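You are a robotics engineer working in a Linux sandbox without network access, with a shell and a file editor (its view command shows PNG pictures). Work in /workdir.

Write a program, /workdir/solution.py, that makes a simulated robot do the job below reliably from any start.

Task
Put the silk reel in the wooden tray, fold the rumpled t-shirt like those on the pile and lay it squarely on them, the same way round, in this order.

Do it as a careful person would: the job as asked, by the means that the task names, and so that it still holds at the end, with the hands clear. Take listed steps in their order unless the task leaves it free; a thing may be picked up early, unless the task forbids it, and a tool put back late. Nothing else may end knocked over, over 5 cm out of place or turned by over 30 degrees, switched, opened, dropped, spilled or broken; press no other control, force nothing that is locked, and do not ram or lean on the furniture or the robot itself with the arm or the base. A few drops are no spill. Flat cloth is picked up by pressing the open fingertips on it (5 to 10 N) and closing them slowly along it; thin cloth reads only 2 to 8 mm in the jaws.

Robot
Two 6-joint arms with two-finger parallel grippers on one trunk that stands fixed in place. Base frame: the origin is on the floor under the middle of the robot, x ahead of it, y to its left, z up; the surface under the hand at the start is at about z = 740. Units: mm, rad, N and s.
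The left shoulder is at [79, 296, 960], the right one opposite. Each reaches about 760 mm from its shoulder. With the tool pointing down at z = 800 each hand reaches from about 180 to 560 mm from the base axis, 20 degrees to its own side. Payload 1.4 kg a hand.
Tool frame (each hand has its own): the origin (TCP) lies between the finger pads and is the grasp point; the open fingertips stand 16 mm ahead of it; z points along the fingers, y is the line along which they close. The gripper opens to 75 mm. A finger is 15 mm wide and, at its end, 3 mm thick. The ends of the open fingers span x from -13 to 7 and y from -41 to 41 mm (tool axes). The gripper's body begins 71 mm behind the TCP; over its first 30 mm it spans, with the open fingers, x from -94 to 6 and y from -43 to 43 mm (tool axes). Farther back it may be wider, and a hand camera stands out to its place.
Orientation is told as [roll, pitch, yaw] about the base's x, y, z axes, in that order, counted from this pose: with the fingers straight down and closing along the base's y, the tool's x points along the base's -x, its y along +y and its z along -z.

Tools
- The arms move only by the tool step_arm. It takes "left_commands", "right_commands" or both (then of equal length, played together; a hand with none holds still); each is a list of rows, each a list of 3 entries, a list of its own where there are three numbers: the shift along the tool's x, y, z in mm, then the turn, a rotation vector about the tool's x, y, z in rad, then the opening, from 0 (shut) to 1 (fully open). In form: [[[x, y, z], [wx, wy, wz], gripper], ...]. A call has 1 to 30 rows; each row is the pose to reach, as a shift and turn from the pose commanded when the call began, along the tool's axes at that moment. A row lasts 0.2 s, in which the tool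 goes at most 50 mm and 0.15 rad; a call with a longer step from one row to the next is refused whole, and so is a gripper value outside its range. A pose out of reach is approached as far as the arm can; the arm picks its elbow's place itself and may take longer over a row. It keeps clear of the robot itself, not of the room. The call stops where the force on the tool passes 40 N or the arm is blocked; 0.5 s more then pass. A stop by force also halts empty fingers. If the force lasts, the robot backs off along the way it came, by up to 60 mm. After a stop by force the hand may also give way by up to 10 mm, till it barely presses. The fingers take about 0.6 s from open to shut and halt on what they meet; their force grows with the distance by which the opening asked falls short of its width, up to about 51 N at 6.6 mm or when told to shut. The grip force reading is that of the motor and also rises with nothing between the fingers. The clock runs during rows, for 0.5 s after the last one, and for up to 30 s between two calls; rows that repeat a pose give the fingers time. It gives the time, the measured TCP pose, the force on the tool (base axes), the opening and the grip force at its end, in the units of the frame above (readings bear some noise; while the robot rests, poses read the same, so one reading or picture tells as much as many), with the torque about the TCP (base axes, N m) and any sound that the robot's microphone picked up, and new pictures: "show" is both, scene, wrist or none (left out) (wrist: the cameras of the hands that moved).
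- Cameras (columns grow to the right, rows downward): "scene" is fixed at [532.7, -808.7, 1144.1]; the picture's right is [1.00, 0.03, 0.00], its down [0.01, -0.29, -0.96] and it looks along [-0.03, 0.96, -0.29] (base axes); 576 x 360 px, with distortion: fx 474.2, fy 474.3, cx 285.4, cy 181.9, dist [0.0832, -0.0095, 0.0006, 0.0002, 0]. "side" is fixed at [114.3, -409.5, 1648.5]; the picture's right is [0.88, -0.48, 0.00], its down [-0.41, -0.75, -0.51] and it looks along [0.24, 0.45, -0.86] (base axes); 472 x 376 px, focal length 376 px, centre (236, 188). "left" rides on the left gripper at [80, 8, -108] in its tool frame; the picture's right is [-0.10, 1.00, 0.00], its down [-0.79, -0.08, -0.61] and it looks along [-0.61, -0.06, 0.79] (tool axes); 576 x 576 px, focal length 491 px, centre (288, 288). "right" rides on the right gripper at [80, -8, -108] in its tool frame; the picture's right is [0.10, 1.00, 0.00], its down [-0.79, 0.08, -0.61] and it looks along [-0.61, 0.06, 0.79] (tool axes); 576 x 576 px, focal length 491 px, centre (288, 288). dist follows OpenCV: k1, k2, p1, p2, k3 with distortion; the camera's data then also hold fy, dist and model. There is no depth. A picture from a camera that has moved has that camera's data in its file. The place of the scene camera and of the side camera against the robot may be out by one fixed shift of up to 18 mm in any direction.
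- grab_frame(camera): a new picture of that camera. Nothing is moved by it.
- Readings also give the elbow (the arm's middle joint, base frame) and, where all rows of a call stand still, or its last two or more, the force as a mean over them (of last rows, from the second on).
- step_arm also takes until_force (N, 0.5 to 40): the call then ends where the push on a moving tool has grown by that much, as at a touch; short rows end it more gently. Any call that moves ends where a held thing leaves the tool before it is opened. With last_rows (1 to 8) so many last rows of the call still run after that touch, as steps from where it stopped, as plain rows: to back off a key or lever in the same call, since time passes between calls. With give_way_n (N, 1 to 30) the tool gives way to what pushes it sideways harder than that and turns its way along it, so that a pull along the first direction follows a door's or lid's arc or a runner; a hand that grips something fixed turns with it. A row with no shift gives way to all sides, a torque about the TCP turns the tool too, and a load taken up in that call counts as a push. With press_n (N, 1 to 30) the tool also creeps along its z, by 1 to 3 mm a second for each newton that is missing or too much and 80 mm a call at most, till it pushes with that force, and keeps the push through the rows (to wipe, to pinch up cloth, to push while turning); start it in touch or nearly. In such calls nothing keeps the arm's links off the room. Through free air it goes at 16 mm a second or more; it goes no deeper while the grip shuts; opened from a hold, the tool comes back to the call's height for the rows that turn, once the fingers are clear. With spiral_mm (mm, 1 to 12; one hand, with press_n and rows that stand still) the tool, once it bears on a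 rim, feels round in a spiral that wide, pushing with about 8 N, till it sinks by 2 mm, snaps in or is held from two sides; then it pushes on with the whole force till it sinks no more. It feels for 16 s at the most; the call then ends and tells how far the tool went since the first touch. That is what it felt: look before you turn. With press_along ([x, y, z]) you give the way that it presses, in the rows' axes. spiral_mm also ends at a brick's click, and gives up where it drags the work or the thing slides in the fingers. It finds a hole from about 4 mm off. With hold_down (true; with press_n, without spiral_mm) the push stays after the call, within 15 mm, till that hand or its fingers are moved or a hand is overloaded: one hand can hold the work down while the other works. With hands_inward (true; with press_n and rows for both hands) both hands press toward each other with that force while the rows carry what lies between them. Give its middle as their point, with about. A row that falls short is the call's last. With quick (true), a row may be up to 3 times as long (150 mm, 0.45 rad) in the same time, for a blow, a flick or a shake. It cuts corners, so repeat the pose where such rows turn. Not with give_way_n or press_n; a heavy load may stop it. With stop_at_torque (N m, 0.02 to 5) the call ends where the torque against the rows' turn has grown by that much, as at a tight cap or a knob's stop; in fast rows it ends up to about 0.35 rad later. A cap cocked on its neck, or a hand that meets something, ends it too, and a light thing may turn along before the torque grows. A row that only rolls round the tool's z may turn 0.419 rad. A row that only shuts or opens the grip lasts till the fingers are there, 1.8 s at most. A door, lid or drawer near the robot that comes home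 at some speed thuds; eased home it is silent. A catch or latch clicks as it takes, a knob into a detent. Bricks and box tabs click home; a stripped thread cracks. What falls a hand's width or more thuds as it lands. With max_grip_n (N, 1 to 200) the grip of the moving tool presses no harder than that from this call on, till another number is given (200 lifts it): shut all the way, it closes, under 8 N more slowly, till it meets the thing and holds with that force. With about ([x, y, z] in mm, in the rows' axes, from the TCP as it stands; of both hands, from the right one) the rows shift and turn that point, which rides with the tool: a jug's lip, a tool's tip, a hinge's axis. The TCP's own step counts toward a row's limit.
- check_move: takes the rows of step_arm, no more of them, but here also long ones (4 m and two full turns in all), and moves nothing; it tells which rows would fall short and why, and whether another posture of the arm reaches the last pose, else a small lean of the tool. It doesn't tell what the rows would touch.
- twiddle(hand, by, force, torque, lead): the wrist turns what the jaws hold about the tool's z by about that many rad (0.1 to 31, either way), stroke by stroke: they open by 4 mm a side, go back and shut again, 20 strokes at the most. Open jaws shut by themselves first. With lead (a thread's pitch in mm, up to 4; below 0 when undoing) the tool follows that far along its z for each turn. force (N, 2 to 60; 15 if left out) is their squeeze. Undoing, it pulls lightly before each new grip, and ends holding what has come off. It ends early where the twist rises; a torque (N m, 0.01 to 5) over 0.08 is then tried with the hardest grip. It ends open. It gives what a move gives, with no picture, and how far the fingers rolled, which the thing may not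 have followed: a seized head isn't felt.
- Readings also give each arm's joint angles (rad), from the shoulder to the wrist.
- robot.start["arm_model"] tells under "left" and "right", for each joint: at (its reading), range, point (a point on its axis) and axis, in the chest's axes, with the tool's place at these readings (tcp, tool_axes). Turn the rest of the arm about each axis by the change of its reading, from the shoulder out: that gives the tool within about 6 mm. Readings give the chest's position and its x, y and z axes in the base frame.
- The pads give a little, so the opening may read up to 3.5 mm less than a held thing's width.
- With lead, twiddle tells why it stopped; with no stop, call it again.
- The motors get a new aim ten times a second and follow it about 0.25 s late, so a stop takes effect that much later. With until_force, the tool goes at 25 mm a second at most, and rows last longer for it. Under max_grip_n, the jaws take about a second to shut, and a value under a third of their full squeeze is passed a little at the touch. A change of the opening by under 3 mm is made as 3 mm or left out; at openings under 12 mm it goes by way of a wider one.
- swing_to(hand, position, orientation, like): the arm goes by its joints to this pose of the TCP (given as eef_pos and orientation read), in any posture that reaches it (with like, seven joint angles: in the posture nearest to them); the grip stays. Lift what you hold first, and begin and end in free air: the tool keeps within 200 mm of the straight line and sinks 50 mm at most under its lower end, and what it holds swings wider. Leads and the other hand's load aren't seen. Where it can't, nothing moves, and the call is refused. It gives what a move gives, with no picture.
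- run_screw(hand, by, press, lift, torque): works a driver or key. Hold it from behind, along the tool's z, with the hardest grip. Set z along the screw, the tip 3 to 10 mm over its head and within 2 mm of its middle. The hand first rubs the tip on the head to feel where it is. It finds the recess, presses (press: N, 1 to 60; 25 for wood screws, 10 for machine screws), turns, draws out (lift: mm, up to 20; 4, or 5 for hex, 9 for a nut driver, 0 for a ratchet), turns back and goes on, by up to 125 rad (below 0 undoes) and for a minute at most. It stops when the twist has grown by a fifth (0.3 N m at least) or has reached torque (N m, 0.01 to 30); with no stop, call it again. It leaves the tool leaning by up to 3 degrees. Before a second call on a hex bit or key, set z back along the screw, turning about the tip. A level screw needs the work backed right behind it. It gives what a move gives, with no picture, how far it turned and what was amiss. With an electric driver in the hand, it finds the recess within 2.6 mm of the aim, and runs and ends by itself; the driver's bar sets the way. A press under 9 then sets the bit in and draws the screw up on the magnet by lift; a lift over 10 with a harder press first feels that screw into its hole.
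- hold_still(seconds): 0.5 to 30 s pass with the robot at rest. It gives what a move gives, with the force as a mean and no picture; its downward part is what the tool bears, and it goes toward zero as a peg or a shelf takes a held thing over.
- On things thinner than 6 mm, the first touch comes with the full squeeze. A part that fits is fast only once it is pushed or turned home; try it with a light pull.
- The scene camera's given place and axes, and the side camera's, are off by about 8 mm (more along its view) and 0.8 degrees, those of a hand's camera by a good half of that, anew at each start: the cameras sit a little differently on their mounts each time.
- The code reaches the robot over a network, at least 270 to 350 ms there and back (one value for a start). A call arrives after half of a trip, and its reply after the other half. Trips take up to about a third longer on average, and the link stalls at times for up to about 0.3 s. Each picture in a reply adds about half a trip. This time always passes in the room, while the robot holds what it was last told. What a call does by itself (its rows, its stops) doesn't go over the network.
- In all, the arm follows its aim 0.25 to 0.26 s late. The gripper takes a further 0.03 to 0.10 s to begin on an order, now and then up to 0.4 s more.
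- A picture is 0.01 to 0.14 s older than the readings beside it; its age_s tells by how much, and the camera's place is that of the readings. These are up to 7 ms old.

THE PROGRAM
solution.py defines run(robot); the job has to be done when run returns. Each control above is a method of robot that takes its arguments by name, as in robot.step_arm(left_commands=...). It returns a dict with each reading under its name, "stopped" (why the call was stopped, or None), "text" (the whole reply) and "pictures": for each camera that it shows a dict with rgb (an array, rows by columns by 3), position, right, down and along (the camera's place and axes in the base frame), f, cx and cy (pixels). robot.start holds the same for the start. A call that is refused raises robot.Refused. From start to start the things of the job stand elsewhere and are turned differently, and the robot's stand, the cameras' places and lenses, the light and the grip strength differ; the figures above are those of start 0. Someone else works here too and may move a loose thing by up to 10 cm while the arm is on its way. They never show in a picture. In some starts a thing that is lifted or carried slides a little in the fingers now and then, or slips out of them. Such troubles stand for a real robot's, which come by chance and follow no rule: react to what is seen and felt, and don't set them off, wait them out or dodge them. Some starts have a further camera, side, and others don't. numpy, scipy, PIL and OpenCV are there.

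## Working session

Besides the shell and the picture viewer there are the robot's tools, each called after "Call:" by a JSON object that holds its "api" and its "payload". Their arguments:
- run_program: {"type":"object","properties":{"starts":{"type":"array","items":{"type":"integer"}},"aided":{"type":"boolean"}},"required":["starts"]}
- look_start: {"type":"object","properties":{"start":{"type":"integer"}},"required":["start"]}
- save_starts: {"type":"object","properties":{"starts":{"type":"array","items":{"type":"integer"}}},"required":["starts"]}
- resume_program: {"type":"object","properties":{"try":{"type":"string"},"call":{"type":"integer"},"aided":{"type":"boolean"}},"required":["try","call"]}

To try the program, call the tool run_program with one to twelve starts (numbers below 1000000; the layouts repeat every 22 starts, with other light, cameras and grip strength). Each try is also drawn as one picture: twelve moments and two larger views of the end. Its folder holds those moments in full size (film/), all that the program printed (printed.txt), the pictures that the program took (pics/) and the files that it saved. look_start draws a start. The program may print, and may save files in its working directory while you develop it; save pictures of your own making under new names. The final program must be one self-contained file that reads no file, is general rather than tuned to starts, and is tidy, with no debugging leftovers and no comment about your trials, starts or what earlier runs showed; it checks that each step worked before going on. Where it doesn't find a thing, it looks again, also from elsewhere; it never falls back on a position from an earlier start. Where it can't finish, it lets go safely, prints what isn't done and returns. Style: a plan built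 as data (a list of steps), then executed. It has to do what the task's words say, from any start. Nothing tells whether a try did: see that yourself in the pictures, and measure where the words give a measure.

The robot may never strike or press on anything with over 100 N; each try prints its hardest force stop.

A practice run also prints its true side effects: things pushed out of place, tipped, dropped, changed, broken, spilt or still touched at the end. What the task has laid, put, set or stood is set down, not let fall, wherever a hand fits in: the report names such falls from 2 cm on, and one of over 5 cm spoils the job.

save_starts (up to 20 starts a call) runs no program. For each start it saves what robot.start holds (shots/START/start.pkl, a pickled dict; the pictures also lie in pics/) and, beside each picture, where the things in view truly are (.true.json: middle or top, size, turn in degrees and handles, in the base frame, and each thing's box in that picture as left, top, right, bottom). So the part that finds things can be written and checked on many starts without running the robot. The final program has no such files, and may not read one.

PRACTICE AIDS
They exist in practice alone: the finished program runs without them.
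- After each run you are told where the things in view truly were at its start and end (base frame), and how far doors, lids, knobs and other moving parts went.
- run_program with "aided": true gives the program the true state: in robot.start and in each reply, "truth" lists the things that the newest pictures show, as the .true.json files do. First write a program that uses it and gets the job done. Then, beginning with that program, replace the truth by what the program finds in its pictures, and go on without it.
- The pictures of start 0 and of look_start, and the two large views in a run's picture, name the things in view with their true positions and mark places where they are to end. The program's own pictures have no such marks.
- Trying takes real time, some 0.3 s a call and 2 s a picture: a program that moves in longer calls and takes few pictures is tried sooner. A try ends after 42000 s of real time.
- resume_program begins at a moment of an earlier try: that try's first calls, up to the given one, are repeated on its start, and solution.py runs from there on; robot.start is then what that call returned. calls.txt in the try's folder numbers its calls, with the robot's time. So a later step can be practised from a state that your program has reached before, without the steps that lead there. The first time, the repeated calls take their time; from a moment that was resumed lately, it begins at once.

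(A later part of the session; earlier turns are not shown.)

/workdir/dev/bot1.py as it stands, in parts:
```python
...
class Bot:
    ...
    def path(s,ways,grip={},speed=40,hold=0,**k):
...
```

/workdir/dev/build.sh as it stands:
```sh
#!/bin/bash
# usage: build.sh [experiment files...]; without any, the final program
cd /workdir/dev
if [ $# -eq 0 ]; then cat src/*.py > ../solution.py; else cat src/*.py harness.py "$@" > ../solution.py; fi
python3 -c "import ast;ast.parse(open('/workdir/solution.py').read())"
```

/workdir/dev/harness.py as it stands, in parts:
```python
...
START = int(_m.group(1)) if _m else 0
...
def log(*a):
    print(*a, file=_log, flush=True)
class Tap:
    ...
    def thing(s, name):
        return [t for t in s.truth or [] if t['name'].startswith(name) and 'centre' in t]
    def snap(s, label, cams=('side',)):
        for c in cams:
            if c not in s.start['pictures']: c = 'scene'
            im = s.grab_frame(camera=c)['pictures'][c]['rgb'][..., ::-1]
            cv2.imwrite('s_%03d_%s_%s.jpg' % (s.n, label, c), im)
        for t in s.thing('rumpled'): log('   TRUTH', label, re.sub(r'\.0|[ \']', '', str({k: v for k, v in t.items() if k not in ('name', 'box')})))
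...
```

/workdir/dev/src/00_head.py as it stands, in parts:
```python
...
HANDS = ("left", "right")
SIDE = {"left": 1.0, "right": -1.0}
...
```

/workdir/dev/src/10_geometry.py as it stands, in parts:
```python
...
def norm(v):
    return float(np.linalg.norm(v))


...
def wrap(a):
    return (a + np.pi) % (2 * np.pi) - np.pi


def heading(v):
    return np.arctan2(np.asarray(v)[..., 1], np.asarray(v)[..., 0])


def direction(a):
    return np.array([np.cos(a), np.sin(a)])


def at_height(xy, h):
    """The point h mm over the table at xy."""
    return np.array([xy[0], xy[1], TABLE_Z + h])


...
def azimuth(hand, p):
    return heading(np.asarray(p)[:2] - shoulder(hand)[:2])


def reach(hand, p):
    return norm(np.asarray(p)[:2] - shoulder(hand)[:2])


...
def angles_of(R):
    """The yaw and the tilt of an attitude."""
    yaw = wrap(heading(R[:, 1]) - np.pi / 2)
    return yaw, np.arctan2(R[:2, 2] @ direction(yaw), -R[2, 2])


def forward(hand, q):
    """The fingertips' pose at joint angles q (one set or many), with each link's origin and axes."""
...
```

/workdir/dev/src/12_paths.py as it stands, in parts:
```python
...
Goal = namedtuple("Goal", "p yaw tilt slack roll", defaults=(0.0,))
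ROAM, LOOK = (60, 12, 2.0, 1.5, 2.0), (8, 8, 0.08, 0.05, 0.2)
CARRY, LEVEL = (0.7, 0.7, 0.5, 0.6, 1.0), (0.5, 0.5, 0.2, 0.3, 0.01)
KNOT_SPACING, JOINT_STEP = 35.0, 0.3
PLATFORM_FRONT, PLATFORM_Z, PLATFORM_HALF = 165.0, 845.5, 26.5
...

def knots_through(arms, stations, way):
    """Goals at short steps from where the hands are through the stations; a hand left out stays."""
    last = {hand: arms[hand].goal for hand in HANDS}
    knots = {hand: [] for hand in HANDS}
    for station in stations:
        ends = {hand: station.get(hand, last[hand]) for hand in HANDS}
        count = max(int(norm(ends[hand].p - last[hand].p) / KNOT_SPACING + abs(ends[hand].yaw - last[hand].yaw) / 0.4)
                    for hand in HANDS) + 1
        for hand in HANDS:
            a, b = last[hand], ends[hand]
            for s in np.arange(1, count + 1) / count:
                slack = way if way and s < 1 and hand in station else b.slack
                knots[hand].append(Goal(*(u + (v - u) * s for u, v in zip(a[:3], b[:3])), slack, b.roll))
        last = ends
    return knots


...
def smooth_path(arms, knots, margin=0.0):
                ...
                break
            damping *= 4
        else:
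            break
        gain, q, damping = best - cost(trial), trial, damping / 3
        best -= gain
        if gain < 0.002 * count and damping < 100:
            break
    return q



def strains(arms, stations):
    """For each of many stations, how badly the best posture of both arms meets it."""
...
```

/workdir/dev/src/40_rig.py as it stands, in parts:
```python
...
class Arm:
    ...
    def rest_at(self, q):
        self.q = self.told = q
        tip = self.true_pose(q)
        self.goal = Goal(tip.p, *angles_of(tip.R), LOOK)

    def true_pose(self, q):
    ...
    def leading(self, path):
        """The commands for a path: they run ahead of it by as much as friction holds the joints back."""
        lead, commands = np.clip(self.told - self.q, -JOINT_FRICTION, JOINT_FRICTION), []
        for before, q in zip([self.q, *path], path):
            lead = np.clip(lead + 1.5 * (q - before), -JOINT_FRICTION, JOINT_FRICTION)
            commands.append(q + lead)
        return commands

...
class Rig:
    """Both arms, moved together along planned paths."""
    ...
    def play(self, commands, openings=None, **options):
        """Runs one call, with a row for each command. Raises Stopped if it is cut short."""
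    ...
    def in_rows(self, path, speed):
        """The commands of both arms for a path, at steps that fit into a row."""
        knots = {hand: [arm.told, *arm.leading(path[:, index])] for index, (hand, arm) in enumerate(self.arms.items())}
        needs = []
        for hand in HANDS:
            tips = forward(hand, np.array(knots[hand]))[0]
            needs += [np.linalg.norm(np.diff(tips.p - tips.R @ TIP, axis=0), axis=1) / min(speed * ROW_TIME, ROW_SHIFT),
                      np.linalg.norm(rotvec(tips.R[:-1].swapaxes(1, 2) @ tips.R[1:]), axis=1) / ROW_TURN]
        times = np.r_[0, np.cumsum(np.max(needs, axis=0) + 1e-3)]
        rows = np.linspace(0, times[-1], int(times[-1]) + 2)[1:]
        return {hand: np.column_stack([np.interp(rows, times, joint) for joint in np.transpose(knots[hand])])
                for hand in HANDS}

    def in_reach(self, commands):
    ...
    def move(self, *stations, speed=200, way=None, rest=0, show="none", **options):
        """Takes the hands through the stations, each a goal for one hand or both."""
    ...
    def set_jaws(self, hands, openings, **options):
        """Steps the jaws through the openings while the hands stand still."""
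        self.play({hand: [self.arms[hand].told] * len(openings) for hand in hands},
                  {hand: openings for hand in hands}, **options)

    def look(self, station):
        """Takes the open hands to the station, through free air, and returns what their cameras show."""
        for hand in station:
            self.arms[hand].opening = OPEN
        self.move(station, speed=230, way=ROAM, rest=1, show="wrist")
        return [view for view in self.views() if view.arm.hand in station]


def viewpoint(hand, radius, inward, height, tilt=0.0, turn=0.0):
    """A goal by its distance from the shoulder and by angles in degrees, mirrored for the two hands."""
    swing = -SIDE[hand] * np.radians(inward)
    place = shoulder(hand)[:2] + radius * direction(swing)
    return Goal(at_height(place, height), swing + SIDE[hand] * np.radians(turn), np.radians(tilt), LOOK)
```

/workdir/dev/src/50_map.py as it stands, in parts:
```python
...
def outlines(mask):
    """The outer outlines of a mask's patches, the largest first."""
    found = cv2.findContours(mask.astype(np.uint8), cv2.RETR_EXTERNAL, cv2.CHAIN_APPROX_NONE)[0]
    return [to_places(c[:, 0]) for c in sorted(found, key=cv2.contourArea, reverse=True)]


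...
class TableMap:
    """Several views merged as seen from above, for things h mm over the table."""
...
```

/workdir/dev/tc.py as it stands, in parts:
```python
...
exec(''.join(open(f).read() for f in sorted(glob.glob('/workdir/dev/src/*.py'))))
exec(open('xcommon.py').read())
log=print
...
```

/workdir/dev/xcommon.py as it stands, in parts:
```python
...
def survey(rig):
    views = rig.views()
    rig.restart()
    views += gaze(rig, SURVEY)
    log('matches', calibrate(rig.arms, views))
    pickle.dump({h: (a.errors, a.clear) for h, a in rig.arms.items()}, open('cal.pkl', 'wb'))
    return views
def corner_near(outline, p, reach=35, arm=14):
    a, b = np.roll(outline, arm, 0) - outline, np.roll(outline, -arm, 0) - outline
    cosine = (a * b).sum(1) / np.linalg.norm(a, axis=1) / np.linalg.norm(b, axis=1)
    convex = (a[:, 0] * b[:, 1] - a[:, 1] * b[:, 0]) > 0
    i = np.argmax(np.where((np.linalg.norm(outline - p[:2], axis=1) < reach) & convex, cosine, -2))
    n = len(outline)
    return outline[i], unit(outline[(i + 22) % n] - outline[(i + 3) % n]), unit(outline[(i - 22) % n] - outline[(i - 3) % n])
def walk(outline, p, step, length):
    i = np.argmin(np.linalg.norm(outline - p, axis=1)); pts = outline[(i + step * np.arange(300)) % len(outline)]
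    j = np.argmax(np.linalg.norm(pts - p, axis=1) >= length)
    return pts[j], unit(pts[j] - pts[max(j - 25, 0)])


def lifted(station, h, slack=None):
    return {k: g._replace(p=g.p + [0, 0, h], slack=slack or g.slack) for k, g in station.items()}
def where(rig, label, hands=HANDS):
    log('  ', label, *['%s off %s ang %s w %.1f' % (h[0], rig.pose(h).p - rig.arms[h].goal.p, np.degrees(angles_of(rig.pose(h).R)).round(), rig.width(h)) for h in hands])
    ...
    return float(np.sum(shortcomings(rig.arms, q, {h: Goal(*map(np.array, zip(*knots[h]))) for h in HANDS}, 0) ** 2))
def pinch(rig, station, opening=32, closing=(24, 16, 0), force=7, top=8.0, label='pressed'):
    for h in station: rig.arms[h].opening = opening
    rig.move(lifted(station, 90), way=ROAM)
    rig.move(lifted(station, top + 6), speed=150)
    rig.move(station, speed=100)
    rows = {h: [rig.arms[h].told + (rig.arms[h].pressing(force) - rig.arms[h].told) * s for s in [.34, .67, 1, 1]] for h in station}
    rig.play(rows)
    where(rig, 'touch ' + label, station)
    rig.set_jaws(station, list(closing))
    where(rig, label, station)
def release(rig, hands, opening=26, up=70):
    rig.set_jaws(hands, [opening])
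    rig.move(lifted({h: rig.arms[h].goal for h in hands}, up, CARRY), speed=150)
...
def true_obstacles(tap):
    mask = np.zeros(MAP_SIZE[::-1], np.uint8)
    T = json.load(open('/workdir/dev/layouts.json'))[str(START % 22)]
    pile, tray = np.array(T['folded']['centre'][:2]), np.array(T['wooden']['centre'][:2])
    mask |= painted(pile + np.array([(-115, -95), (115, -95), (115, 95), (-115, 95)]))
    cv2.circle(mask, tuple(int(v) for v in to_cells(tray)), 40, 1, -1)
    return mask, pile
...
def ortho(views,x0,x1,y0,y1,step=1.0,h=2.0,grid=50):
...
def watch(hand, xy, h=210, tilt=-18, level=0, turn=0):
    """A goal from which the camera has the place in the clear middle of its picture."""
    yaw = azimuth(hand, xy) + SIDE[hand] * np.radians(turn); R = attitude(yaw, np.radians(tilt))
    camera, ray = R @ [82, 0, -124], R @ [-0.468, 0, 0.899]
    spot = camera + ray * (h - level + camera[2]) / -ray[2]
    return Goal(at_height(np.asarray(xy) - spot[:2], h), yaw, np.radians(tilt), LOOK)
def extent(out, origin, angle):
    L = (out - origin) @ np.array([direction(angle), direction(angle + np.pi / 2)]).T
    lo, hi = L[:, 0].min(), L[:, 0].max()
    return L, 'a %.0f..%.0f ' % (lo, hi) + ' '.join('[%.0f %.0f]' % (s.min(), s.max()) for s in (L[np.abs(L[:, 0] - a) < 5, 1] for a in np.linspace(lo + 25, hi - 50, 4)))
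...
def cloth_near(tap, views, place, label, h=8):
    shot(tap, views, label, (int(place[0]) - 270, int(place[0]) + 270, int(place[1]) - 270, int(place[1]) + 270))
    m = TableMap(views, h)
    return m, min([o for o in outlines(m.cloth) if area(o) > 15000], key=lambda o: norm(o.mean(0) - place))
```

View /workdir/dev/t.png

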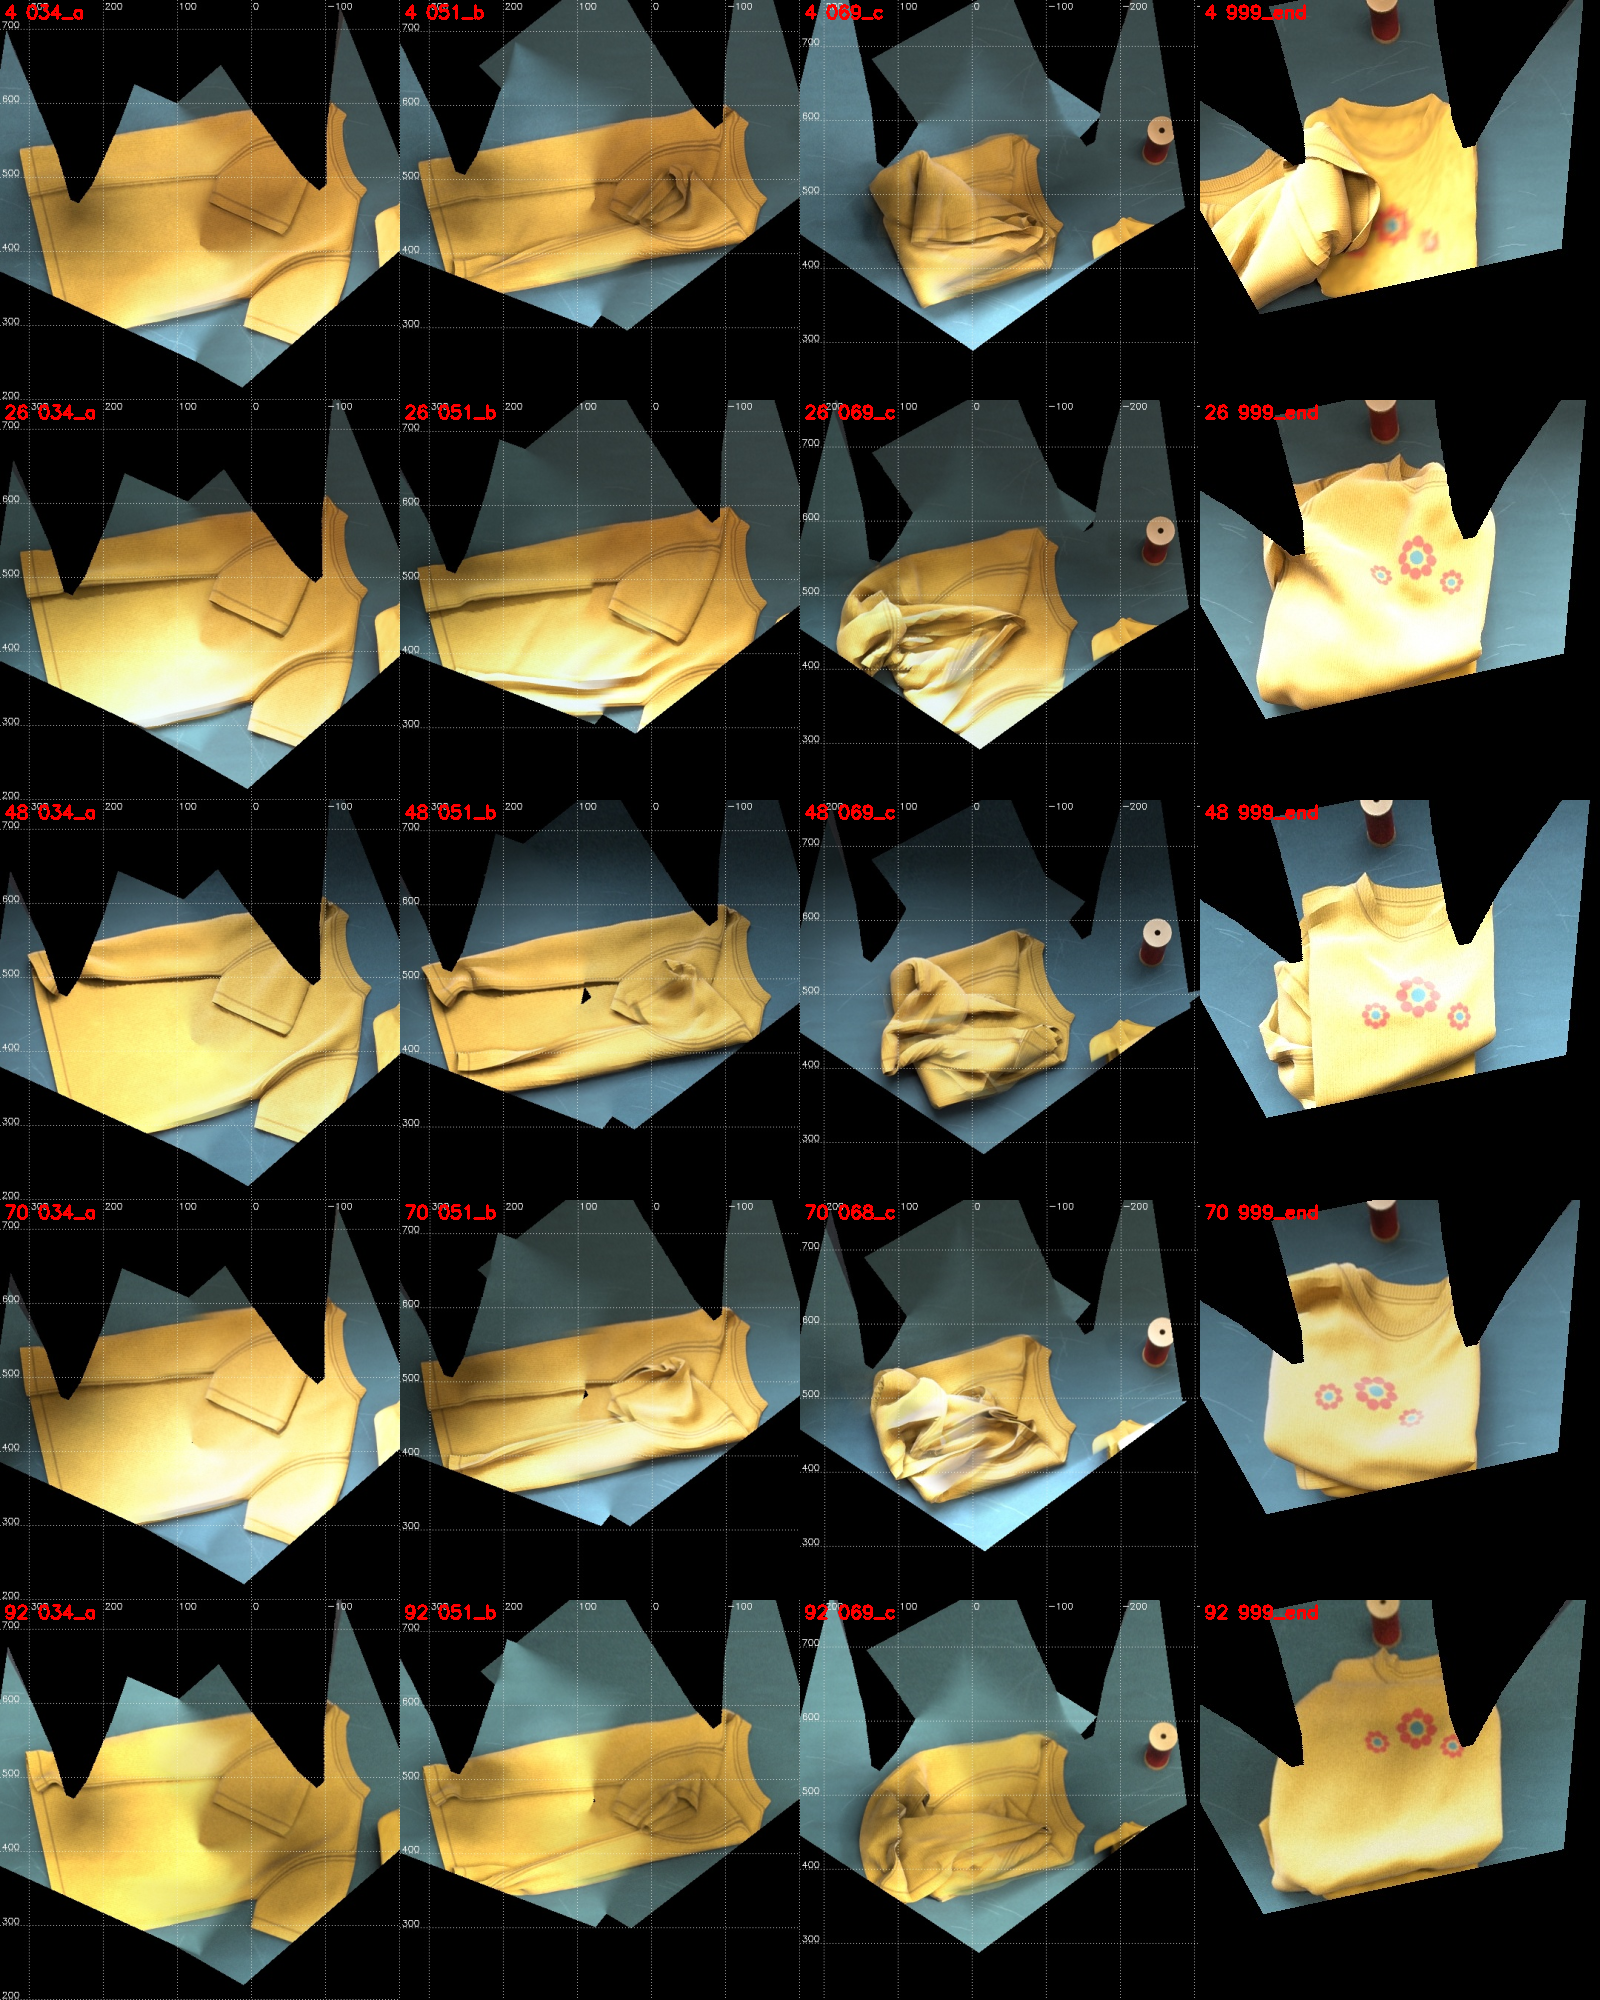

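```bash
cd /workdir/dev && python3 - <<'E'
import re
s=open('src/12_paths.py').read()
s=s.replace("KNOT_SPACING, JOINT_STEP = 35.0, 0.3","KNOT_SPACING, JOINT_STEP, WRIST_TURN = 35.0, 0.3, 1.85")
s=s.replace('''def knots_through(arms''','''def within_turn(hand, goal):
    """The goal with no more of its yaw than the wrist can give."""
    outward = azimuth(hand, goal.p)
    return goal._replace(yaw=np.clip(goal.yaw, outward - WRIST_TURN, outward + WRIST_TURN))


def knots_through(arms''')
s=s.replace("        ends = {hand: station.get(hand, last[hand]) for hand in HANDS}","        ends = {hand: within_turn(hand, station.get(hand, last[hand])) for hand in HANDS}")
s=s.replace("    return q\n\n\n\ndef strains","    return q\n\n\ndef strains")
open('src/12_paths.py','w').write(s)
s=open('src/40_rig.py').read()
s=s.replace('''        self.goal = Goal(tip.p, *angles_of(tip.R), LOOK)
''','''        yaw, tilt = angles_of(tip.R)
        self.goal = Goal(tip.p, q[0] + wrap(yaw - q[0]), tilt, LOOK)
''')
open('src/40_rig.py','w').write(s)
s=open('xcommon.py').read()
s=s.replace("for s in [.34, .67, 1, 1]]","for s in [.2, .4, .6, .8, 1, 1]]")
open('xcommon.py','w').write(s)
E
cat > exp11.py <<'E'
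PLACES = {9: (-155, (440, -50)), 16: (-155, (440, -50)), 4: (-165, (450, 0)), 2: (-165, (450, 0))}
# A yaw offset, B kind, ending
VARIANTS = {9: (0, 'tip', 'CD'), 31: (45, 'mid', 'CD'), 53: (90, 'gather', 'CD'), 75: (0, 'z', 'E'), 97: (45, 'third', 'E'), 119: (135, 'mid', 'C2'),
            16: (0, 'gather', 'C2'), 38: (90, 'z', 'C2'), 60: (45, 'third', 'C2'), 4: (45, 'tip', 'C2'), 26: (90, 'mid', 'C2')}
class Frame:
    def __init__(s, c, phi): s.c, s.phi = np.array(c, float), phi; s.M = np.array([direction(phi), direction(phi + np.pi / 2)])
    def at(s, a, u): return s.c + np.array([a, u]) @ s.M
    def of(s, p): return (np.asarray(p)[..., :2] - s.c) @ s.M.T
def facing(hand, xy, closing, bias=0.0):
    """The yaw nearest to the arm's own heading at which the jaws close along a direction."""
    az = azimuth(hand, xy) + bias; return az + wrap(2 * (closing - np.pi / 2 - az)) / 2
def fold_over(rig, station, normal, line, opening, h_end, rise=.65, speed=110):
    stations = []
    for s in np.linspace(0, np.pi, 7)[1:]:
        st = {}
        for k, g in station.items():
            rho = line - g.p[:2] @ normal; r = rho - opening / 2
            shift = rho - r * np.cos(s) - 10 * s / np.pi
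            st[k] = g._replace(p=at_height(g.p[:2] + shift * normal, rise * r * np.sin(s) + 8 + (h_end - 8) * s / np.pi), slack=CARRY)
        stations.append(st)
    rig.move(lifted(station, 16, CARRY), *stations, speed=speed); where(rig, 'folded')
def let_go(rig, hands, normal, sweep=30, opening=28):
    rig.set_jaws(hands, [opening])
    st = {k: rig.arms[k].goal._replace(p=rig.arms[k].goal.p + [*(normal * sweep), 6]) for k in hands}
    rig.move(st, lifted(st, 70), speed=120)
def eye(k, p, level=0): return watch(k, p, 210 + level * .6, tilt=float(np.clip((reach(k, p) - 520) / 8, -18, 12)), level=level)
def scan(rig, F, *pairs, level=0):
    views = []
    for a, b in pairs: views += rig.look({'left': eye('left', F.at(*a), level), 'right': eye('right', F.at(*b), level)})
    return views
def corner_goal(hand, F, corner, ends, sides, angle, inset, bias=0.0, h=0):
    """A pinch at a corner; ends and sides are the outward signs along and across."""
    t = np.radians(angle); out = np.array([ends * np.cos(t), sides * np.sin(t)])
    off = {0: (inset, 12), 90: (14, inset), 45: (inset * .7 + 5, inset * .7 + 5)}[angle]
    xy = F.at(corner[0] - ends * off[0], corner[1] - sides * off[1])
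    return Goal(at_height(xy, h), facing(hand, xy, heading(out @ F.M), bias), 0.1, LEVEL)
def end_corners(L, ends, back):
    top = (ends * L[:, 0]).max(); sel = L[np.abs(ends * L[:, 0] - top + back) < 10, 1]
    return {k: (ends * (ends * L[np.abs(L[:, 1] - u - SIDE[k] * 16) < 5, 0]).max(), u) for k, u in (('left', sel.min()), ('right', sel.max()))}
def step_a(tap, rig, F, delta):
    pu, span = 102, 372
    T = tap.thing('rumpled')[0]; c = np.array(T['own_corners'])
    views = survey(rig); m = TableMap(views)
    out = min(outlines(m.cloth)[:2], key=lambda o: norm(o.mean(0) - T['centre'][:2]))
    tipc, e1, e2 = corner_near(out, c[2])
    edge, _ = walk(out, tipc, 1 if e1[0] > e2[0] else -1, 192 - (pu - 92) * 1.1)
    axis = heading(edge - tipc) - np.radians(57.7)
    p, hem, seam = corner_near(out, c[1])
    if hem[0] > seam[0]: hem, seam = seam, hem
    station = {'right': Goal(at_height(edge - (22 if delta else 18) * direction(axis), 0), axis + np.radians(delta), 0, LEVEL), 'left': Goal(at_height(p + (156 - pu) * hem + 35 * seam, 0), heading(seam), 0, LEVEL)}
    pinch(rig, station, label='A')
    span -= 4 + 16 * abs(np.sin(np.radians(delta))) if delta else 0
    def line(G, u, h, s=span, lag=0): return {'right': Goal(at_height(G.at(s / 2, u), h), G.phi + np.radians(delta), 0, CARRY), 'left': Goal(at_height(G.at(-s / 2, u + lag), h), G.phi, 0, CARRY)}
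    mid = (station['left'].p + station['right'].p)[:2] / 2; phi0 = heading(station['right'].p - station['left'].p); hang = F.at(0, -215) + [25, 0]
    turn = [line(Frame(mid + (hang - mid) * s ** 2 + [40 * np.sin(np.pi * s), -60 * np.sin(np.pi * s)], phi0 + (F.phi + .15 - phi0) * s), 0, h, span - 10) for s, h in ((0.03, 270), (.15, 375), (.3, 375), (.45, 375), (.6, 375), (.8, 375), (1, 375))]
    rig.move(lifted(station, 110, CARRY), *turn, rest=3, speed=160); where(rig, 'hang'); tap.snap('hang', ('scene',))
    rig.move(line(Frame(F.at(0, -220) + [15, 0], F.phi + .1), 0, 345), line(F, -160, 280), line(F, -60, 190), line(F, 30, 90), line(F, 75, 28), line(F, 88, 8), speed=120); where(rig, 'down')
    release(rig, HANDS)
    views = scan(rig, F, ((-160, -90), (170, 40)), ((130, -150), (-160, 50)), ((0, -90), (20, 160))); m, out = cloth_near(tap, views, F.c, 'a', 4); tap.snap('a', ('scene',))
    L, text = extent(out, F.c, F.phi); log('laid', text)
    c = F.of(tap.thing('rumpled')[0]['own_corners']); log('corners', c.ravel(), 'neck', F.of(tap.thing('rumpled')[0]['neck']))
    edge = np.polyfit(*L[(L[:, 1] > 55) & (np.abs(L[:, 0]) < 170)].T, 1); log('edge', edge * [100, 1])
    return Frame(F.at(0, edge[1] - 92), F.phi + edge[0]), out
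def step_b(tap, rig, F, out, kind):
    along, across = F.M; c = np.array(tap.thing('rumpled')[0]['own_corners'])[:, :2]
    tip, e1, e2 = corner_near(out, c[3], 25)
    cuff = e1 if e1 @ along < e2 @ along else e2; inward = np.array([-cuff[1], cuff[0]]); inward *= np.sign(inward @ across); log('tip', F.of(tip), 'cuff', cuff @ F.M.T)
    xy, closing, opening = {'tip': (tip + 3 * along + 16 * across, across, 32), 'mid': (tip + 50 * cuff + 12 * inward, inward, 32), 'third': (tip + 33 * cuff + 10 * inward, inward, 32),
                            'gather': (tip + 48 * cuff + 14 * inward, cuff, 50), 'z': (tip - 12 * along + 62 * across, across, 32)}[kind]
    hem = c[0] + 18 * along + 10 * across
    station = {'right': Goal(at_height(xy, 0), facing('right', xy, heading(closing)), 0, LEVEL), 'left': Goal(at_height(hem, 0), facing('left', hem, heading(across)), 0, LEVEL)}
    pinch(rig, station, {'left': 32, 'right': opening}, label='B')
    fold_over(rig, station, across, F.at(0, -92) @ across, 24, 16); tap.snap('b0', ('scene',))
    let_go(rig, HANDS, across, 0 if kind == 'z' else 30)
    views = scan(rig, F, ((-160, -40), (170, 40)), ((150, -60), (-160, 50)), ((0, -40), (20, 180))); m, out = cloth_near(tap, views, F.c, 'b', 6); tap.snap('b', ('scene',))
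    L, text = extent(out, F.c, F.phi); log('strip', text)
    return L
def lay_on_pile(tap, rig, hold, pile, length):
    x0 = pile[0] - 114
    rig.move(*[hold(np.array([x0 + x, pile[1]]), 42 + h) for x, h in ((5, length - 8), (.3 * length, .85 * length), (.7 * length, .55 * length), (.95 * length, .25 * length), (length, 24))], speed=100); where(rig, 'laid')
    tap.snap('d2', ('scene',))
    let_go(rig, HANDS, np.array([1., 0]), 20)
def ending_cd(tap, rig, F, L, pile, short=25):
    along, across = F.M
    hem = np.median(L[(L[:, 0] < L[:, 0].min() + 25) & (np.abs(L[:, 1]) < 60), 0]); top = L[:, 0].max()
    station = {k: corner_goal(k, F, c, -1, -SIDE[k], 45 if k == 'left' else 90, 10) for k, c in end_corners(L, -1, 28).items()}
    pinch(rig, station, label='C', top=12)
    fold_over(rig, station, along, F.at((hem + top - short) / 2, 0) @ along, 8, 22); tap.snap('c0', ('scene',))
    let_go(rig, HANDS, along, 22)
    views = scan(rig, F, ((20, -60), (170, 80)), ((170, -80), (20, 60))); m, out = cloth_near(tap, views, F.at(110, 0), 'c', 10); tap.snap('c', ('scene',))
    L, text = extent(out, F.c, F.phi); log('half', text)
    C = end_corners(L, 1, 60); u0 = (C['left'][1] + C['right'][1]) / 2
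    fold = np.median(L[(L[:, 0] < L[:, 0].min() + 25) & (np.abs(L[:, 1] - u0) < 60), 0])
    station = {k: corner_goal(k, F, c, 1, -SIDE[k], 0, 10) for k, c in C.items()}
    pinch(rig, station, 44, 9, top=20, label='D')
    rel = {k: F.of(station[k].p) - [fold, u0] for k in HANDS}; length = np.mean([r[0] for r in rel.values()]); c1 = F.at(fold + length, u0)
    def hold(c, h, t=-np.pi): return {k: Goal(at_height(Frame(c, t).at(rel[k][0] - length, rel[k][1]), h), station[k].yaw - F.phi + t, .2, CARRY) for k in HANDS}
    rig.move(hold(c1 - 10 * along, 60, F.phi), hold(c1 - 80 * along, 170, F.phi), hold(c1 - 130 * along, length + 70, F.phi), speed=120, rest=1); where(rig, 'hang'); tap.snap('d0', ('scene',))
    x0 = pile[0] - 114
    rig.move(hold((c1 - 130 * along + [x0 + 60, pile[1]]) / 2, length + 70), hold(np.array([x0 + 5, pile[1]]), length + 70), speed=150, rest=3); where(rig, 'over'); tap.snap('d1', ('scene',))
    lay_on_pile(tap, rig, hold, pile, length - 22)
def by_shoulders(tap, rig, F, L):
    hem = np.median(L[(L[:, 0] < L[:, 0].min() + 25) & (np.abs(L[:, 1]) < 60), 0])
    C = end_corners(L, 1, 60); u0 = (C['left'][1] + C['right'][1]) / 2
    station = {k: corner_goal(k, F, c, 1, -SIDE[k], 0, 10) for k, c in C.items()}
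    pinch(rig, station, 36, 8, top=14, label='S')
    rel = {k: F.of(station[k].p) - [hem, u0] for k in HANDS}; length = np.mean([r[0] for r in rel.values()]); c1 = F.at(hem + length, u0); log('held', rel)
    def hold(c, h, t=-np.pi): return {k: Goal(at_height(Frame(c, t).at(rel[k][0] - length, rel[k][1]), h), station[k].yaw - F.phi + t, .2, CARRY) for k in HANDS}
    return hold, c1, length - 16
def ending_e(tap, rig, F, L, pile):
    along, across = F.M; hold, c1, length = by_shoulders(tap, rig, F, L); x0 = pile[0] - 114; half = length / 2
    rig.move(hold(c1 - 5 * along, 60, F.phi), hold(c1 - 60 * along, 200, F.phi), hold(c1 - 150 * along, 360, F.phi), hold(c1 - 190 * along, length + 75, F.phi), speed=120, rest=1); where(rig, 'hang'); tap.snap('d0', ('scene',))
    rig.move(hold(np.array([x0 + 235, pile[1]]), length + 75), speed=120, rest=3); where(rig, 'over'); tap.snap('d1', ('scene',))
    rig.move(*[hold(np.array([x0 + x, pile[1]]), 42 + h) for x, h in ((225, length + 15), (170, length - 30), (60, length - 130), (-5, half + 20))], speed=100); tap.snap('d15', ('scene',))
    lay_on_pile(tap, rig, hold, pile, half)
def ending_c2(tap, rig, F, L, pile):
    along, across = F.M; hold, c1, length = by_shoulders(tap, rig, F, L); half = length / 2
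    x = max(c1[0] + 25, 270 if pile[0] < 360 else 300); c2 = c1 - along * (x - c1[0]) / -along[0]
    rig.move(hold(c1 - 3 * along, 50, F.phi), hold(c2, 150, F.phi), hold(c2 - 5 * along, half + 25, F.phi), speed=100, rest=1); where(rig, 'up'); tap.snap('c00', ('scene',))
    rig.move(*[hold(c2 - along * a, h, F.phi) for a, h in ((.35 * half + 10, .9 * half), (.7 * half + 15, .6 * half), (.95 * half + 20, .27 * half), (half + 24, 24))], speed=100); where(rig, 'folded'); tap.snap('c0', ('scene',))
    let_go(rig, HANDS, -along, 22)
    F = Frame(c2 - along * (half / 2 + 20), F.phi)
    views = scan(rig, F, ((-70, -60), (70, 90)), ((70, -90), (-70, 60))); m, out = cloth_near(tap, views, F.c, 'c', 10); tap.snap('c', ('scene',))
    L, text = extent(out, F.c, F.phi); log('half', text)
    C = end_corners(L, -1, 60); u0 = (C['left'][1] + C['right'][1]) / 2
    fold = np.median(L[(L[:, 0] > L[:, 0].max() - 25) & (np.abs(L[:, 1] - u0) < 60), 0])
    angle = {119: 0, 16: 0, 38: 45, 60: 90, 4: 45, 26: 90}[START]
    station = {k: corner_goal(k, F, (c[0] + (10 if angle == 90 else 0), c[1]), -1, -SIDE[k], angle, 12) for k, c in C.items()}
    pinch(rig, station, 44, 9, top=20, label='D')
    rel = {k: F.of(station[k].p) - [fold, u0 ] for k in HANDS}; length = -np.mean([r[0] for r in rel.values()]); c1 = F.at(fold - length, u0); log('held', rel)
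    def hold(c, h, t=-np.pi): return {k: Goal(at_height(Frame(c, t).at(rel[k][0] + length, rel[k][1]), h), station[k].yaw - F.phi + t, .2, CARRY) for k in HANDS}
    rig.move(hold(c1 + 10 * along, 60, F.phi), hold(c1 + 80 * along, 170, F.phi), hold(c1 + 130 * along, length + 70, F.phi), speed=120, rest=1); where(rig, 'hang'); tap.snap('d0', ('scene',))
    x0 = pile[0] - 114
    rig.move(hold((c1 + 130 * along + [x0 + 60, pile[1]]) / 2, length + 70), hold(np.array([x0 + 5, pile[1]]), length + 70), speed=150, rest=3); where(rig, 'over'); tap.snap('d1', ('scene',))
    lay_on_pile(tap, rig, hold, pile, length - (22, 12, 0)[angle // 45])
def run(robot):
    tap = Tap(robot); rig = Rig(tap); delta, kind, ending = VARIANTS[START]; log(VARIANTS[START])
    phi, c = PLACES[START % 22]; obstacles, pile = true_obstacles(tap)
    F, out = step_a(tap, rig, Frame(c, np.radians(phi)), delta)
    L = step_b(tap, rig, F, out, kind)
    {'CD': ending_cd, 'E': ending_e, 'C2': ending_c2}[ending](tap, rig, F, L, pile)
    views = rig.look({'left': viewpoint('left', 300, 0, 240), 'right': watch('right', pile + [70, 0], 240, -18, 50)}) [1:] + rig.look({'right': watch('right', pile - [70, 0], 230, -22, 50)})
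    cv2.imwrite('o_999_end.jpg', ortho(views, int(pile[0]) - 200, int(pile[0]) + 200, int(pile[1]) - 200, int(pile[1]) + 200, h=52, grid=0)); tap.snap('end', ('scene', 'side'))
_run = run
def run(robot):
    import traceback
    try: _run(robot)
    except Exception: log(traceback.format_exc()[-600:])
E
python3 - <<'E'
s=open('/workdir/dev/xcommon.py').read()
s=s.replace('''def pinch(rig, station, opening=32, closing=(24, 16, 0), force=7, top=8.0, label='pressed'):
    for h in station: rig.arms[h].opening = opening''','''def pinch(rig, station, opening=32, force=7, top=8.0, label='pressed'):
    for h in station: rig.arms[h].opening = opening[h] if isinstance(opening, dict) else opening''')
s=s.replace("    rig.set_jaws(station, list(closing))\n","""    n = int(max(rig.arms[h].opening for h in station) - 16 + 7) // 8
    rig.play({h: [rig.arms[h].told] * (n + 1) for h in station}, {h: list(np.linspace(rig.arms[h].opening, 16, n + 1)[1:]) + [0] for h in station})
""")
open('/workdir/dev/xcommon.py','w').write(s)
E
./build.sh xcommon.py exp11.py && for s in 9 97 4; do python3 fake.py $s; grep -v step_arm /tmp/dry_start$s/log.txt | grep -v TRUTH | grep -v grab_ | cut -c1-200; done
```

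```text
(0, 'tip', 'CD')
1 swing_to real 0 t 0.0   
2 swing_to real 0 t 0.0   
matches 999
   touch A r off [-12.5  -7.8 -29.5] ang [-10.  -1.] w 32.0 l off [  5.3   5.4 -27.5] ang [-24. -14.] w 32.0
   A r off [-12.5  -7.8 -29.5] ang [-10.  -1.] w 3.0 l off [  5.3   5.4 -27.5] ang [-24. -14.] w 3.0
   hang l off [ 3.8  2.1 -2.3] ang [-116.  -11.] w 3.0 r off [ 0.3  5.  -0.8] ang [-45. -11.] w 3.0
   down l off [ 1.3  1.1 -4.5] ang [-135.    4.] w 3.0 r off [-3.6 -3.1 -4.5] ang [-86.   6.] w 3.0
laid a -119..271 [-139 26] [-200 135] [-211 185] [-127 -11]
corners [  63.7 -218.4  269.8  -67.3  117.5  185.7  -73.  -208.7] neck [-97.   28.7]
edge [ 19.6 115.1]
tip [-103.5 -225.3] cuff [-0.2  1. ]
^^^^^^^^^^^^^^^^^^^^^^^^^
  File "solution.py", line 578, in play
                 ~~~~~~~~~~~~~~~~~~~^^^^^^^^^^^
  File "solution.py", line 716, in call
    t = time.time(); r = getattr(s.r, name)(**k); s.n += 1
                         ~~~~~~~~~~~~~~~~~~^^^^^
    w=Rot.from_rotvec([[0,0,0]]+[x[1] for x in rows]);assert (w[:-1].inv()*w[1:]).magnitude().max()<=.15,'turn'
                                                             ^^^^^^^^^^^^^^^^^^^^^^^^^^^^^^^^^^^^^^^^^^^
AssertionError: turn

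(45, 'third', 'E')
1 swing_to real 0 t 0.0   
2 swing_to real 0 t 0.0   
matches 999
   touch A r off [-14.4  -3.  -29. ] ang [51. -0.] w 32.0 l off [  4.8   5.9 -26.9] ang [-24. -13.] w 32.0
   A r off [-14.4  -3.  -29. ] ang [51. -0.] w 3.0 l off [  4.8   5.9 -26.9] ang [-24. -13.] w 3.0
   hang l off [ 2.6  2.3 -3. ] ang [-116.  -12.] w 3.0 r off [ 0.4  4.9 -0.9] ang [-45. -14.] w 3.0
   down l off [ 1.4  1.1 -4.5] ang [-137.    2.] w 3.0 r off [-3.5 -3.2 -4.7] ang [-86.   5.] w 3.0
laid a -119..271 [-139 26] [-200 135] [-211 185] [-127 -11]
corners [  63.7 -218.4  269.8  -67.3  117.5  185.7  -73.  -208.7] neck [-97.   28.7]
edge [ 19.6 115.1]
tip [-103.5 -225.3] cuff [-0.2  1. ]
   touch B r off [-20.9 -25.8 -42.7] ang [166.  10.] w 32.0 l off [-20.5  16.1 -13.2] ang [68. 15.] w 32.0
   B r off [-20.9 -25.8 -42.7] ang [166.  10.] w 3.0 l off [-20.5  16.1 -13.2] ang [68. 15.] w 3.0
   folded l off [ 1.9 -0.6  4.7] ang [30. 42.] w 3.0 r off [-1.2 -1.9 -4.8] ang [109.  22.] w 3.0
strip a -122..246 [-172 14] [-167 92] [-168 125] [-185 -62]
   touch S l off [  2.9  -8.9 -37.4] ang [-68. -21.] w 36.0 r off [ -9.4  -9.  -17.6] ang [-53.  -4.] w 36.0
   S l off [  2.9  -8.9 -37.4] ang [-68. -21.] w 3.0 r off [ -9.4  -9.  -17.6] ang [-53.  -4.] w 3.0
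held {'left': array([ 323.6, -122.9]), 'right': array([283.9, 122.9])}
   hang l off [ 3.6  0.4 -0.4] ang [-51.  27.] w 3.0 r off [ 3.6  2.8 -2.3] ang [-54.  21.] w 3.0
   over l off [-1.6 -4.2 -3.2] ang [-81.  76.] w 3.0 r off [ 1.9 -4.6 -2.5] ang [-91.  31.] w 3.0
   laid l off [ 4.3  0.3 -4.2] ang [-88.  42.] w 3.0 r off [ 3.1 -0.7 -3.2] ang [-89.  10.] w 3.0
(45, 'tip', 'C2')
1 swing_to real 0 t 0.0   
2 swing_to real 0 t 0.0   
matches 999
   touch A r off [-31.  -20.8 -44.7] ang [39. 13.] w 32.0 l off [ -3.2   7.3 -15. ] ang [-20.  -2.] w 32.0
   A r off [-31.  -20.8 -44.7] ang [39. 13.] w 3.0 l off [ -3.2   7.3 -15. ] ang [-20.  -2.] w 3.0
   hang l off [ 4.2  2.4 -2.2] ang [-114.  -16.] w 3.0 r off [-0.4  4.9 -1.9] ang [-45. -15.] w 3.0
   down l off [-0.3 -1.8 -4.5] ang [-136.    1.] w 3.0 r off [-2.5 -4.  -5. ] ang [-71.   5.] w 3.0
laid a -181..212 [-175 -48] [-290 78] [-281 102] [-188 -65]
corners [  32.4 -292.4  209.2 -107.8   15.3  115.  -103.9 -306.6] neck [-168.7  -77. ]
edge [11.5 92.1]
tip [-118.5 -288.7] cuff [-0.4  0.9]
   touch B r off [-33.1 -50.8 -86.5] ang [59. 39.] w 32.0 l off [-14.7   9.6 -17.5] ang [ 97. -19.] w 32.0
   B r off [-33.1 -50.8 -86.5] ang [59. 39.] w 3.0 l off [-14.7   9.6 -17.5] ang [ 97. -19.] w 3.0
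^^^^^^^^^^^^^^^^^^^^^^^^^
  File "solution.py", line 578, in play
                 ~~~~~~~~~~~~~~~~~~~^^^^^^^^^^^
  File "solution.py", line 716, in call
    t = time.time(); r = getattr(s.r, name)(**k); s.n += 1
                         ~~~~~~~~~~~~~~~~~~^^^^^
    w=Rot.from_rotvec([[0,0,0]]+[x[1] for x in rows]);assert (w[:-1].inv()*w[1:]).magnitude().max()<=.15,'turn'
                                                             ^^^^^^^^^^^^^^^^^^^^^^^^^^^^^^^^^^^^^^^^^^^
AssertionError: turn
```

```bash
cd /workdir/dev && ls exp11.py && sed -i 's/format_exc()\[-600:\]/format_exc()[-1500:]/' exp11.py && ./build.sh xcommon.py exp11.py && python3 fake.py 9; tail -22 /tmp/dry_start9/log.txt | cut -c1-160; grep -n "within_turn" src/12_paths.py
```

```text
exp11.py
  File "solution.py", line 1011, in run
    L = step_b(tap, rig, F, out, kind)
  File "solution.py", line 943, in step_b
    pinch(rig, station, {'left': 32, 'right': opening}, label='B')
    ~~~~~^^^^^^^^^^^^^^^^^^^^^^^^^^^^^^^^^^^^^^^^^^^^^^^^^^^^^^^^^
  File "solution.py", line 780, in pinch
    rig.move(lifted(station, 90), way=ROAM)
    ~~~~~~~~^^^^^^^^^^^^^^^^^^^^^^^^^^^^^^^
  File "solution.py", line 617, in move
    self.play({hand: commands[hand][part] for hand in HANDS}, show=show if part is parts[-1] else "none", **options)
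    ~~~~~~~~~^^^^^^^^^^^^^^^^^^^^^^^^^^^^^^^^^^^^^^^^^^^^^^^^^^^^^^^^^^^^^^^^^^^^^^^^^^^^^^^^^^^^^^^^^^^^^^^^^^^^^^^
  File "solution.py", line 578, in play
    self.reply = self.robot.step_arm(**options)
                 ~~~~~~~~~~~~~~~~~~~^^^^^^^^^^^
  File "solution.py", line 716, in call
    t = time.time(); r = getattr(s.r, name)(**k); s.n += 1
                         ~~~~~~~~~~~~~~~~~~^^^^^
  File "/workdir/dev/fake.py", line 18, in step_arm
    w=Rot.from_rotvec([[0,0,0]]+[x[1] for x in rows]);assert (w[:-1].inv()*w[1:]).magnitude().max()<=.15,'turn'
                                                             ^^^^^^^^^^^^^^^^^^^^^^^^^^^^^^^^^^^^^^^^^^^
AssertionError: turn

60:def within_turn(hand, goal):
71:        ends = {hand: within_turn(hand, station.get(hand, last[hand])) for hand in HANDS}
```

```bash
cd /workdir/dev && python3 - <<'E'
s=open('src/40_rig.py').read()
s=s.replace('''        knots = {hand: [arm.told, *arm.leading(path[:, index])] for index, (hand, arm) in enumerate(self.arms.items())}
        needs = []
        for hand in HANDS:
            tips = forward(hand, np.array(knots[hand]))[0]
''','''        knots, needs = {}, []
        for index, (hand, arm) in enumerate(self.arms.items()):
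            coarse = [arm.told, *arm.leading(path[:, index])]
            knots[hand] = resampled(coarse, np.arange(len(coarse)), np.linspace(0, len(path), 8 * len(path) + 1))
            tips = forward(hand, knots[hand])[0]
''')
s=s.replace('''+ 1e-3)]''','''+ 1e-4)]''')
s=s.replace('''        return {hand: np.column_stack([np.interp(rows, times, joint) for joint in np.transpose(knots[hand])])
                for hand in HANDS}
''','''        return {hand: resampled(knots[hand], times, rows) for hand in HANDS}
''')
open('src/40_rig.py','w').write(s)
s=open('src/10_geometry.py').read()
s=s.replace('''def at_height(''','''def resampled(track, times, new_times):
    return np.column_stack([np.interp(new_times, times, column) for column in np.transpose(track)])


def at_height(''')
open('src/10_geometry.py','w').write(s)
s=open('harness.py').read()
s+='''_smooth = smooth_path
def smooth_path(arms, knots, margin=0.0):
    q = _smooth(arms, knots, margin); d = np.abs(np.diff(np.concatenate([[[arms[h].q for h in HANDS]], q]), axis=0))
    if d.max() > 0.7: log('   JUMP %.2f' % d.max(), np.unravel_index(d.argmax(), d.shape), len(q), (q[:, np.unravel_index(d.argmax(), d.shape)[1]][:, [0, 4, 5]].T * 57).round().astype(int).tolist())
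    return q
'''
open('harness.py','w').write(s)
E
./build.sh xcommon.py exp11.py && for s in 9 4; do python3 fake.py $s; grep -v step_arm /tmp/dry_start$s/log.txt | grep -v TRUTH | grep -v grab_ | grep -v ' off ' | cut -c1-420; done
```

```text
(0, 'tip', 'CD')
1 swing_to real 0 t 0.0   
2 swing_to real 0 t 0.0   
matches 999
laid a -119..271 [-139 26] [-200 135] [-211 185] [-127 -11]
corners [  63.7 -218.4  269.8  -67.3  117.5  185.7  -73.  -208.7] neck [-97.   28.7]
edge [ 19.6 115.1]
tip [-103.5 -225.3] cuff [-0.2  1. ]
   JUMP 1.04 (np.int64(11), np.int64(0), np.int64(5)) 13 [[-37, -35, -32, -28, -25, -23, -58, -25, -11, -9, -8, -51, -55], [-2, -4, -7, -12, -13, -7, 11, 6, -12, -31, -35, 3, 35], [5, 10, 15, 20, 27, 35, 40, 45, 27, -1, -11, 48, 105]]
   JUMP 0.93 (np.int64(8), np.int64(0), np.int64(4)) 13 [[-50, -57, -57, -60, -57, -59, -56, -41, -60, -51, -61, -61, -58], [27, 38, 39, 45, 38, 44, 39, -2, 51, 24, 57, 57, 47], [98, 112, 109, 103, 66, 58, 81, 111, 80, 90, 65, 79, 64]]
strip a -121..246 [-170 14] [-163 94] [-168 125] [-185 -62]
half a -118..245 [-182 17] [-175 92] [-173 124] [-187 -64]
(45, 'tip', 'C2')
1 swing_to real 0 t 0.0   
2 swing_to real 0 t 0.0   
matches 999
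laid a -181..212 [-175 -48] [-290 78] [-281 102] [-188 -65]
corners [  32.4 -292.4  209.2 -107.8   15.3  115.  -103.9 -306.6] neck [-168.7  -77. ]
edge [11.5 92.1]
tip [-118.5 -288.7] cuff [-0.4  0.9]
   JUMP 1.71 (np.int64(11), np.int64(0), np.int64(3)) 17 [[13, 10, 10, 6, 0, -1, -7, -50, -54, -46, -48, -46, -55, -59, -59, -57, -53], [-24, -27, -33, -36, -29, -34, -30, 58, 62, 40, 40, 32, 57, 73, 68, 57, 44], [44, 39, 37, 36, 47, 58, 63, 108, 37, 86, 97, 91, 89, 57, 57, 63, 102]]
   JUMP 1.34 (np.int64(0), np.int64(0), np.int64(5)) 4 [[-56, -57, -58, -59], [44, 52, 58, 61], [26, 26, 29, 30]]
   JUMP 1.17 (np.int64(0), np.int64(0), np.int64(4)) 11 [[-55, -49, -36, -28, -29, -26, -23, -21, -22, -22, -21], [-5, -21, -4, -1, -1, -9, -10, -9, -5, -2, 0], [64, 91, 95, 63, 24, 4, 10, 15, 12, 7, 0]]
strip a -191..199 [-195 -42] [-270 70] [-275 122] [-191 -79]
   JUMP 1.76 (np.int64(12), np.int64(0), np.int64(5)) 13 [[-35, -34, -33, -30, -28, -26, -22, -22, -52, -67, -47, -61, -61], [0, -1, -4, -8, -14, -20, -33, -41, 21, 50, 55, 31, 16], [-2, -3, -6, -11, -17, -23, -35, -45, -34, -3, 36, -1, -101]]
   JUMP 1.64 (np.int64(0), np.int64(0), np.int64(5)) 3 [[-49, -50, -50], [10, 10, 10], [-8, -8, -9]]
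held {'left': array([302.1, -60.8]), 'right': array([314.3,  60.8])}
   JUMP 1.36 (np.int64(1), np.int64(0), np.int64(5)) 6 [[-49, -18, -11, -9, -9, -9], [23, -37, -47, -49, -47, -46], [45, -32, -37, -39, -39, -39]]
half a -210..180 [-49 88] [-136 205] [-141 259] [-55 70]
held {'left': array([-308.5, -139.6]), 'right': array([-317.3,  139.6])}
```

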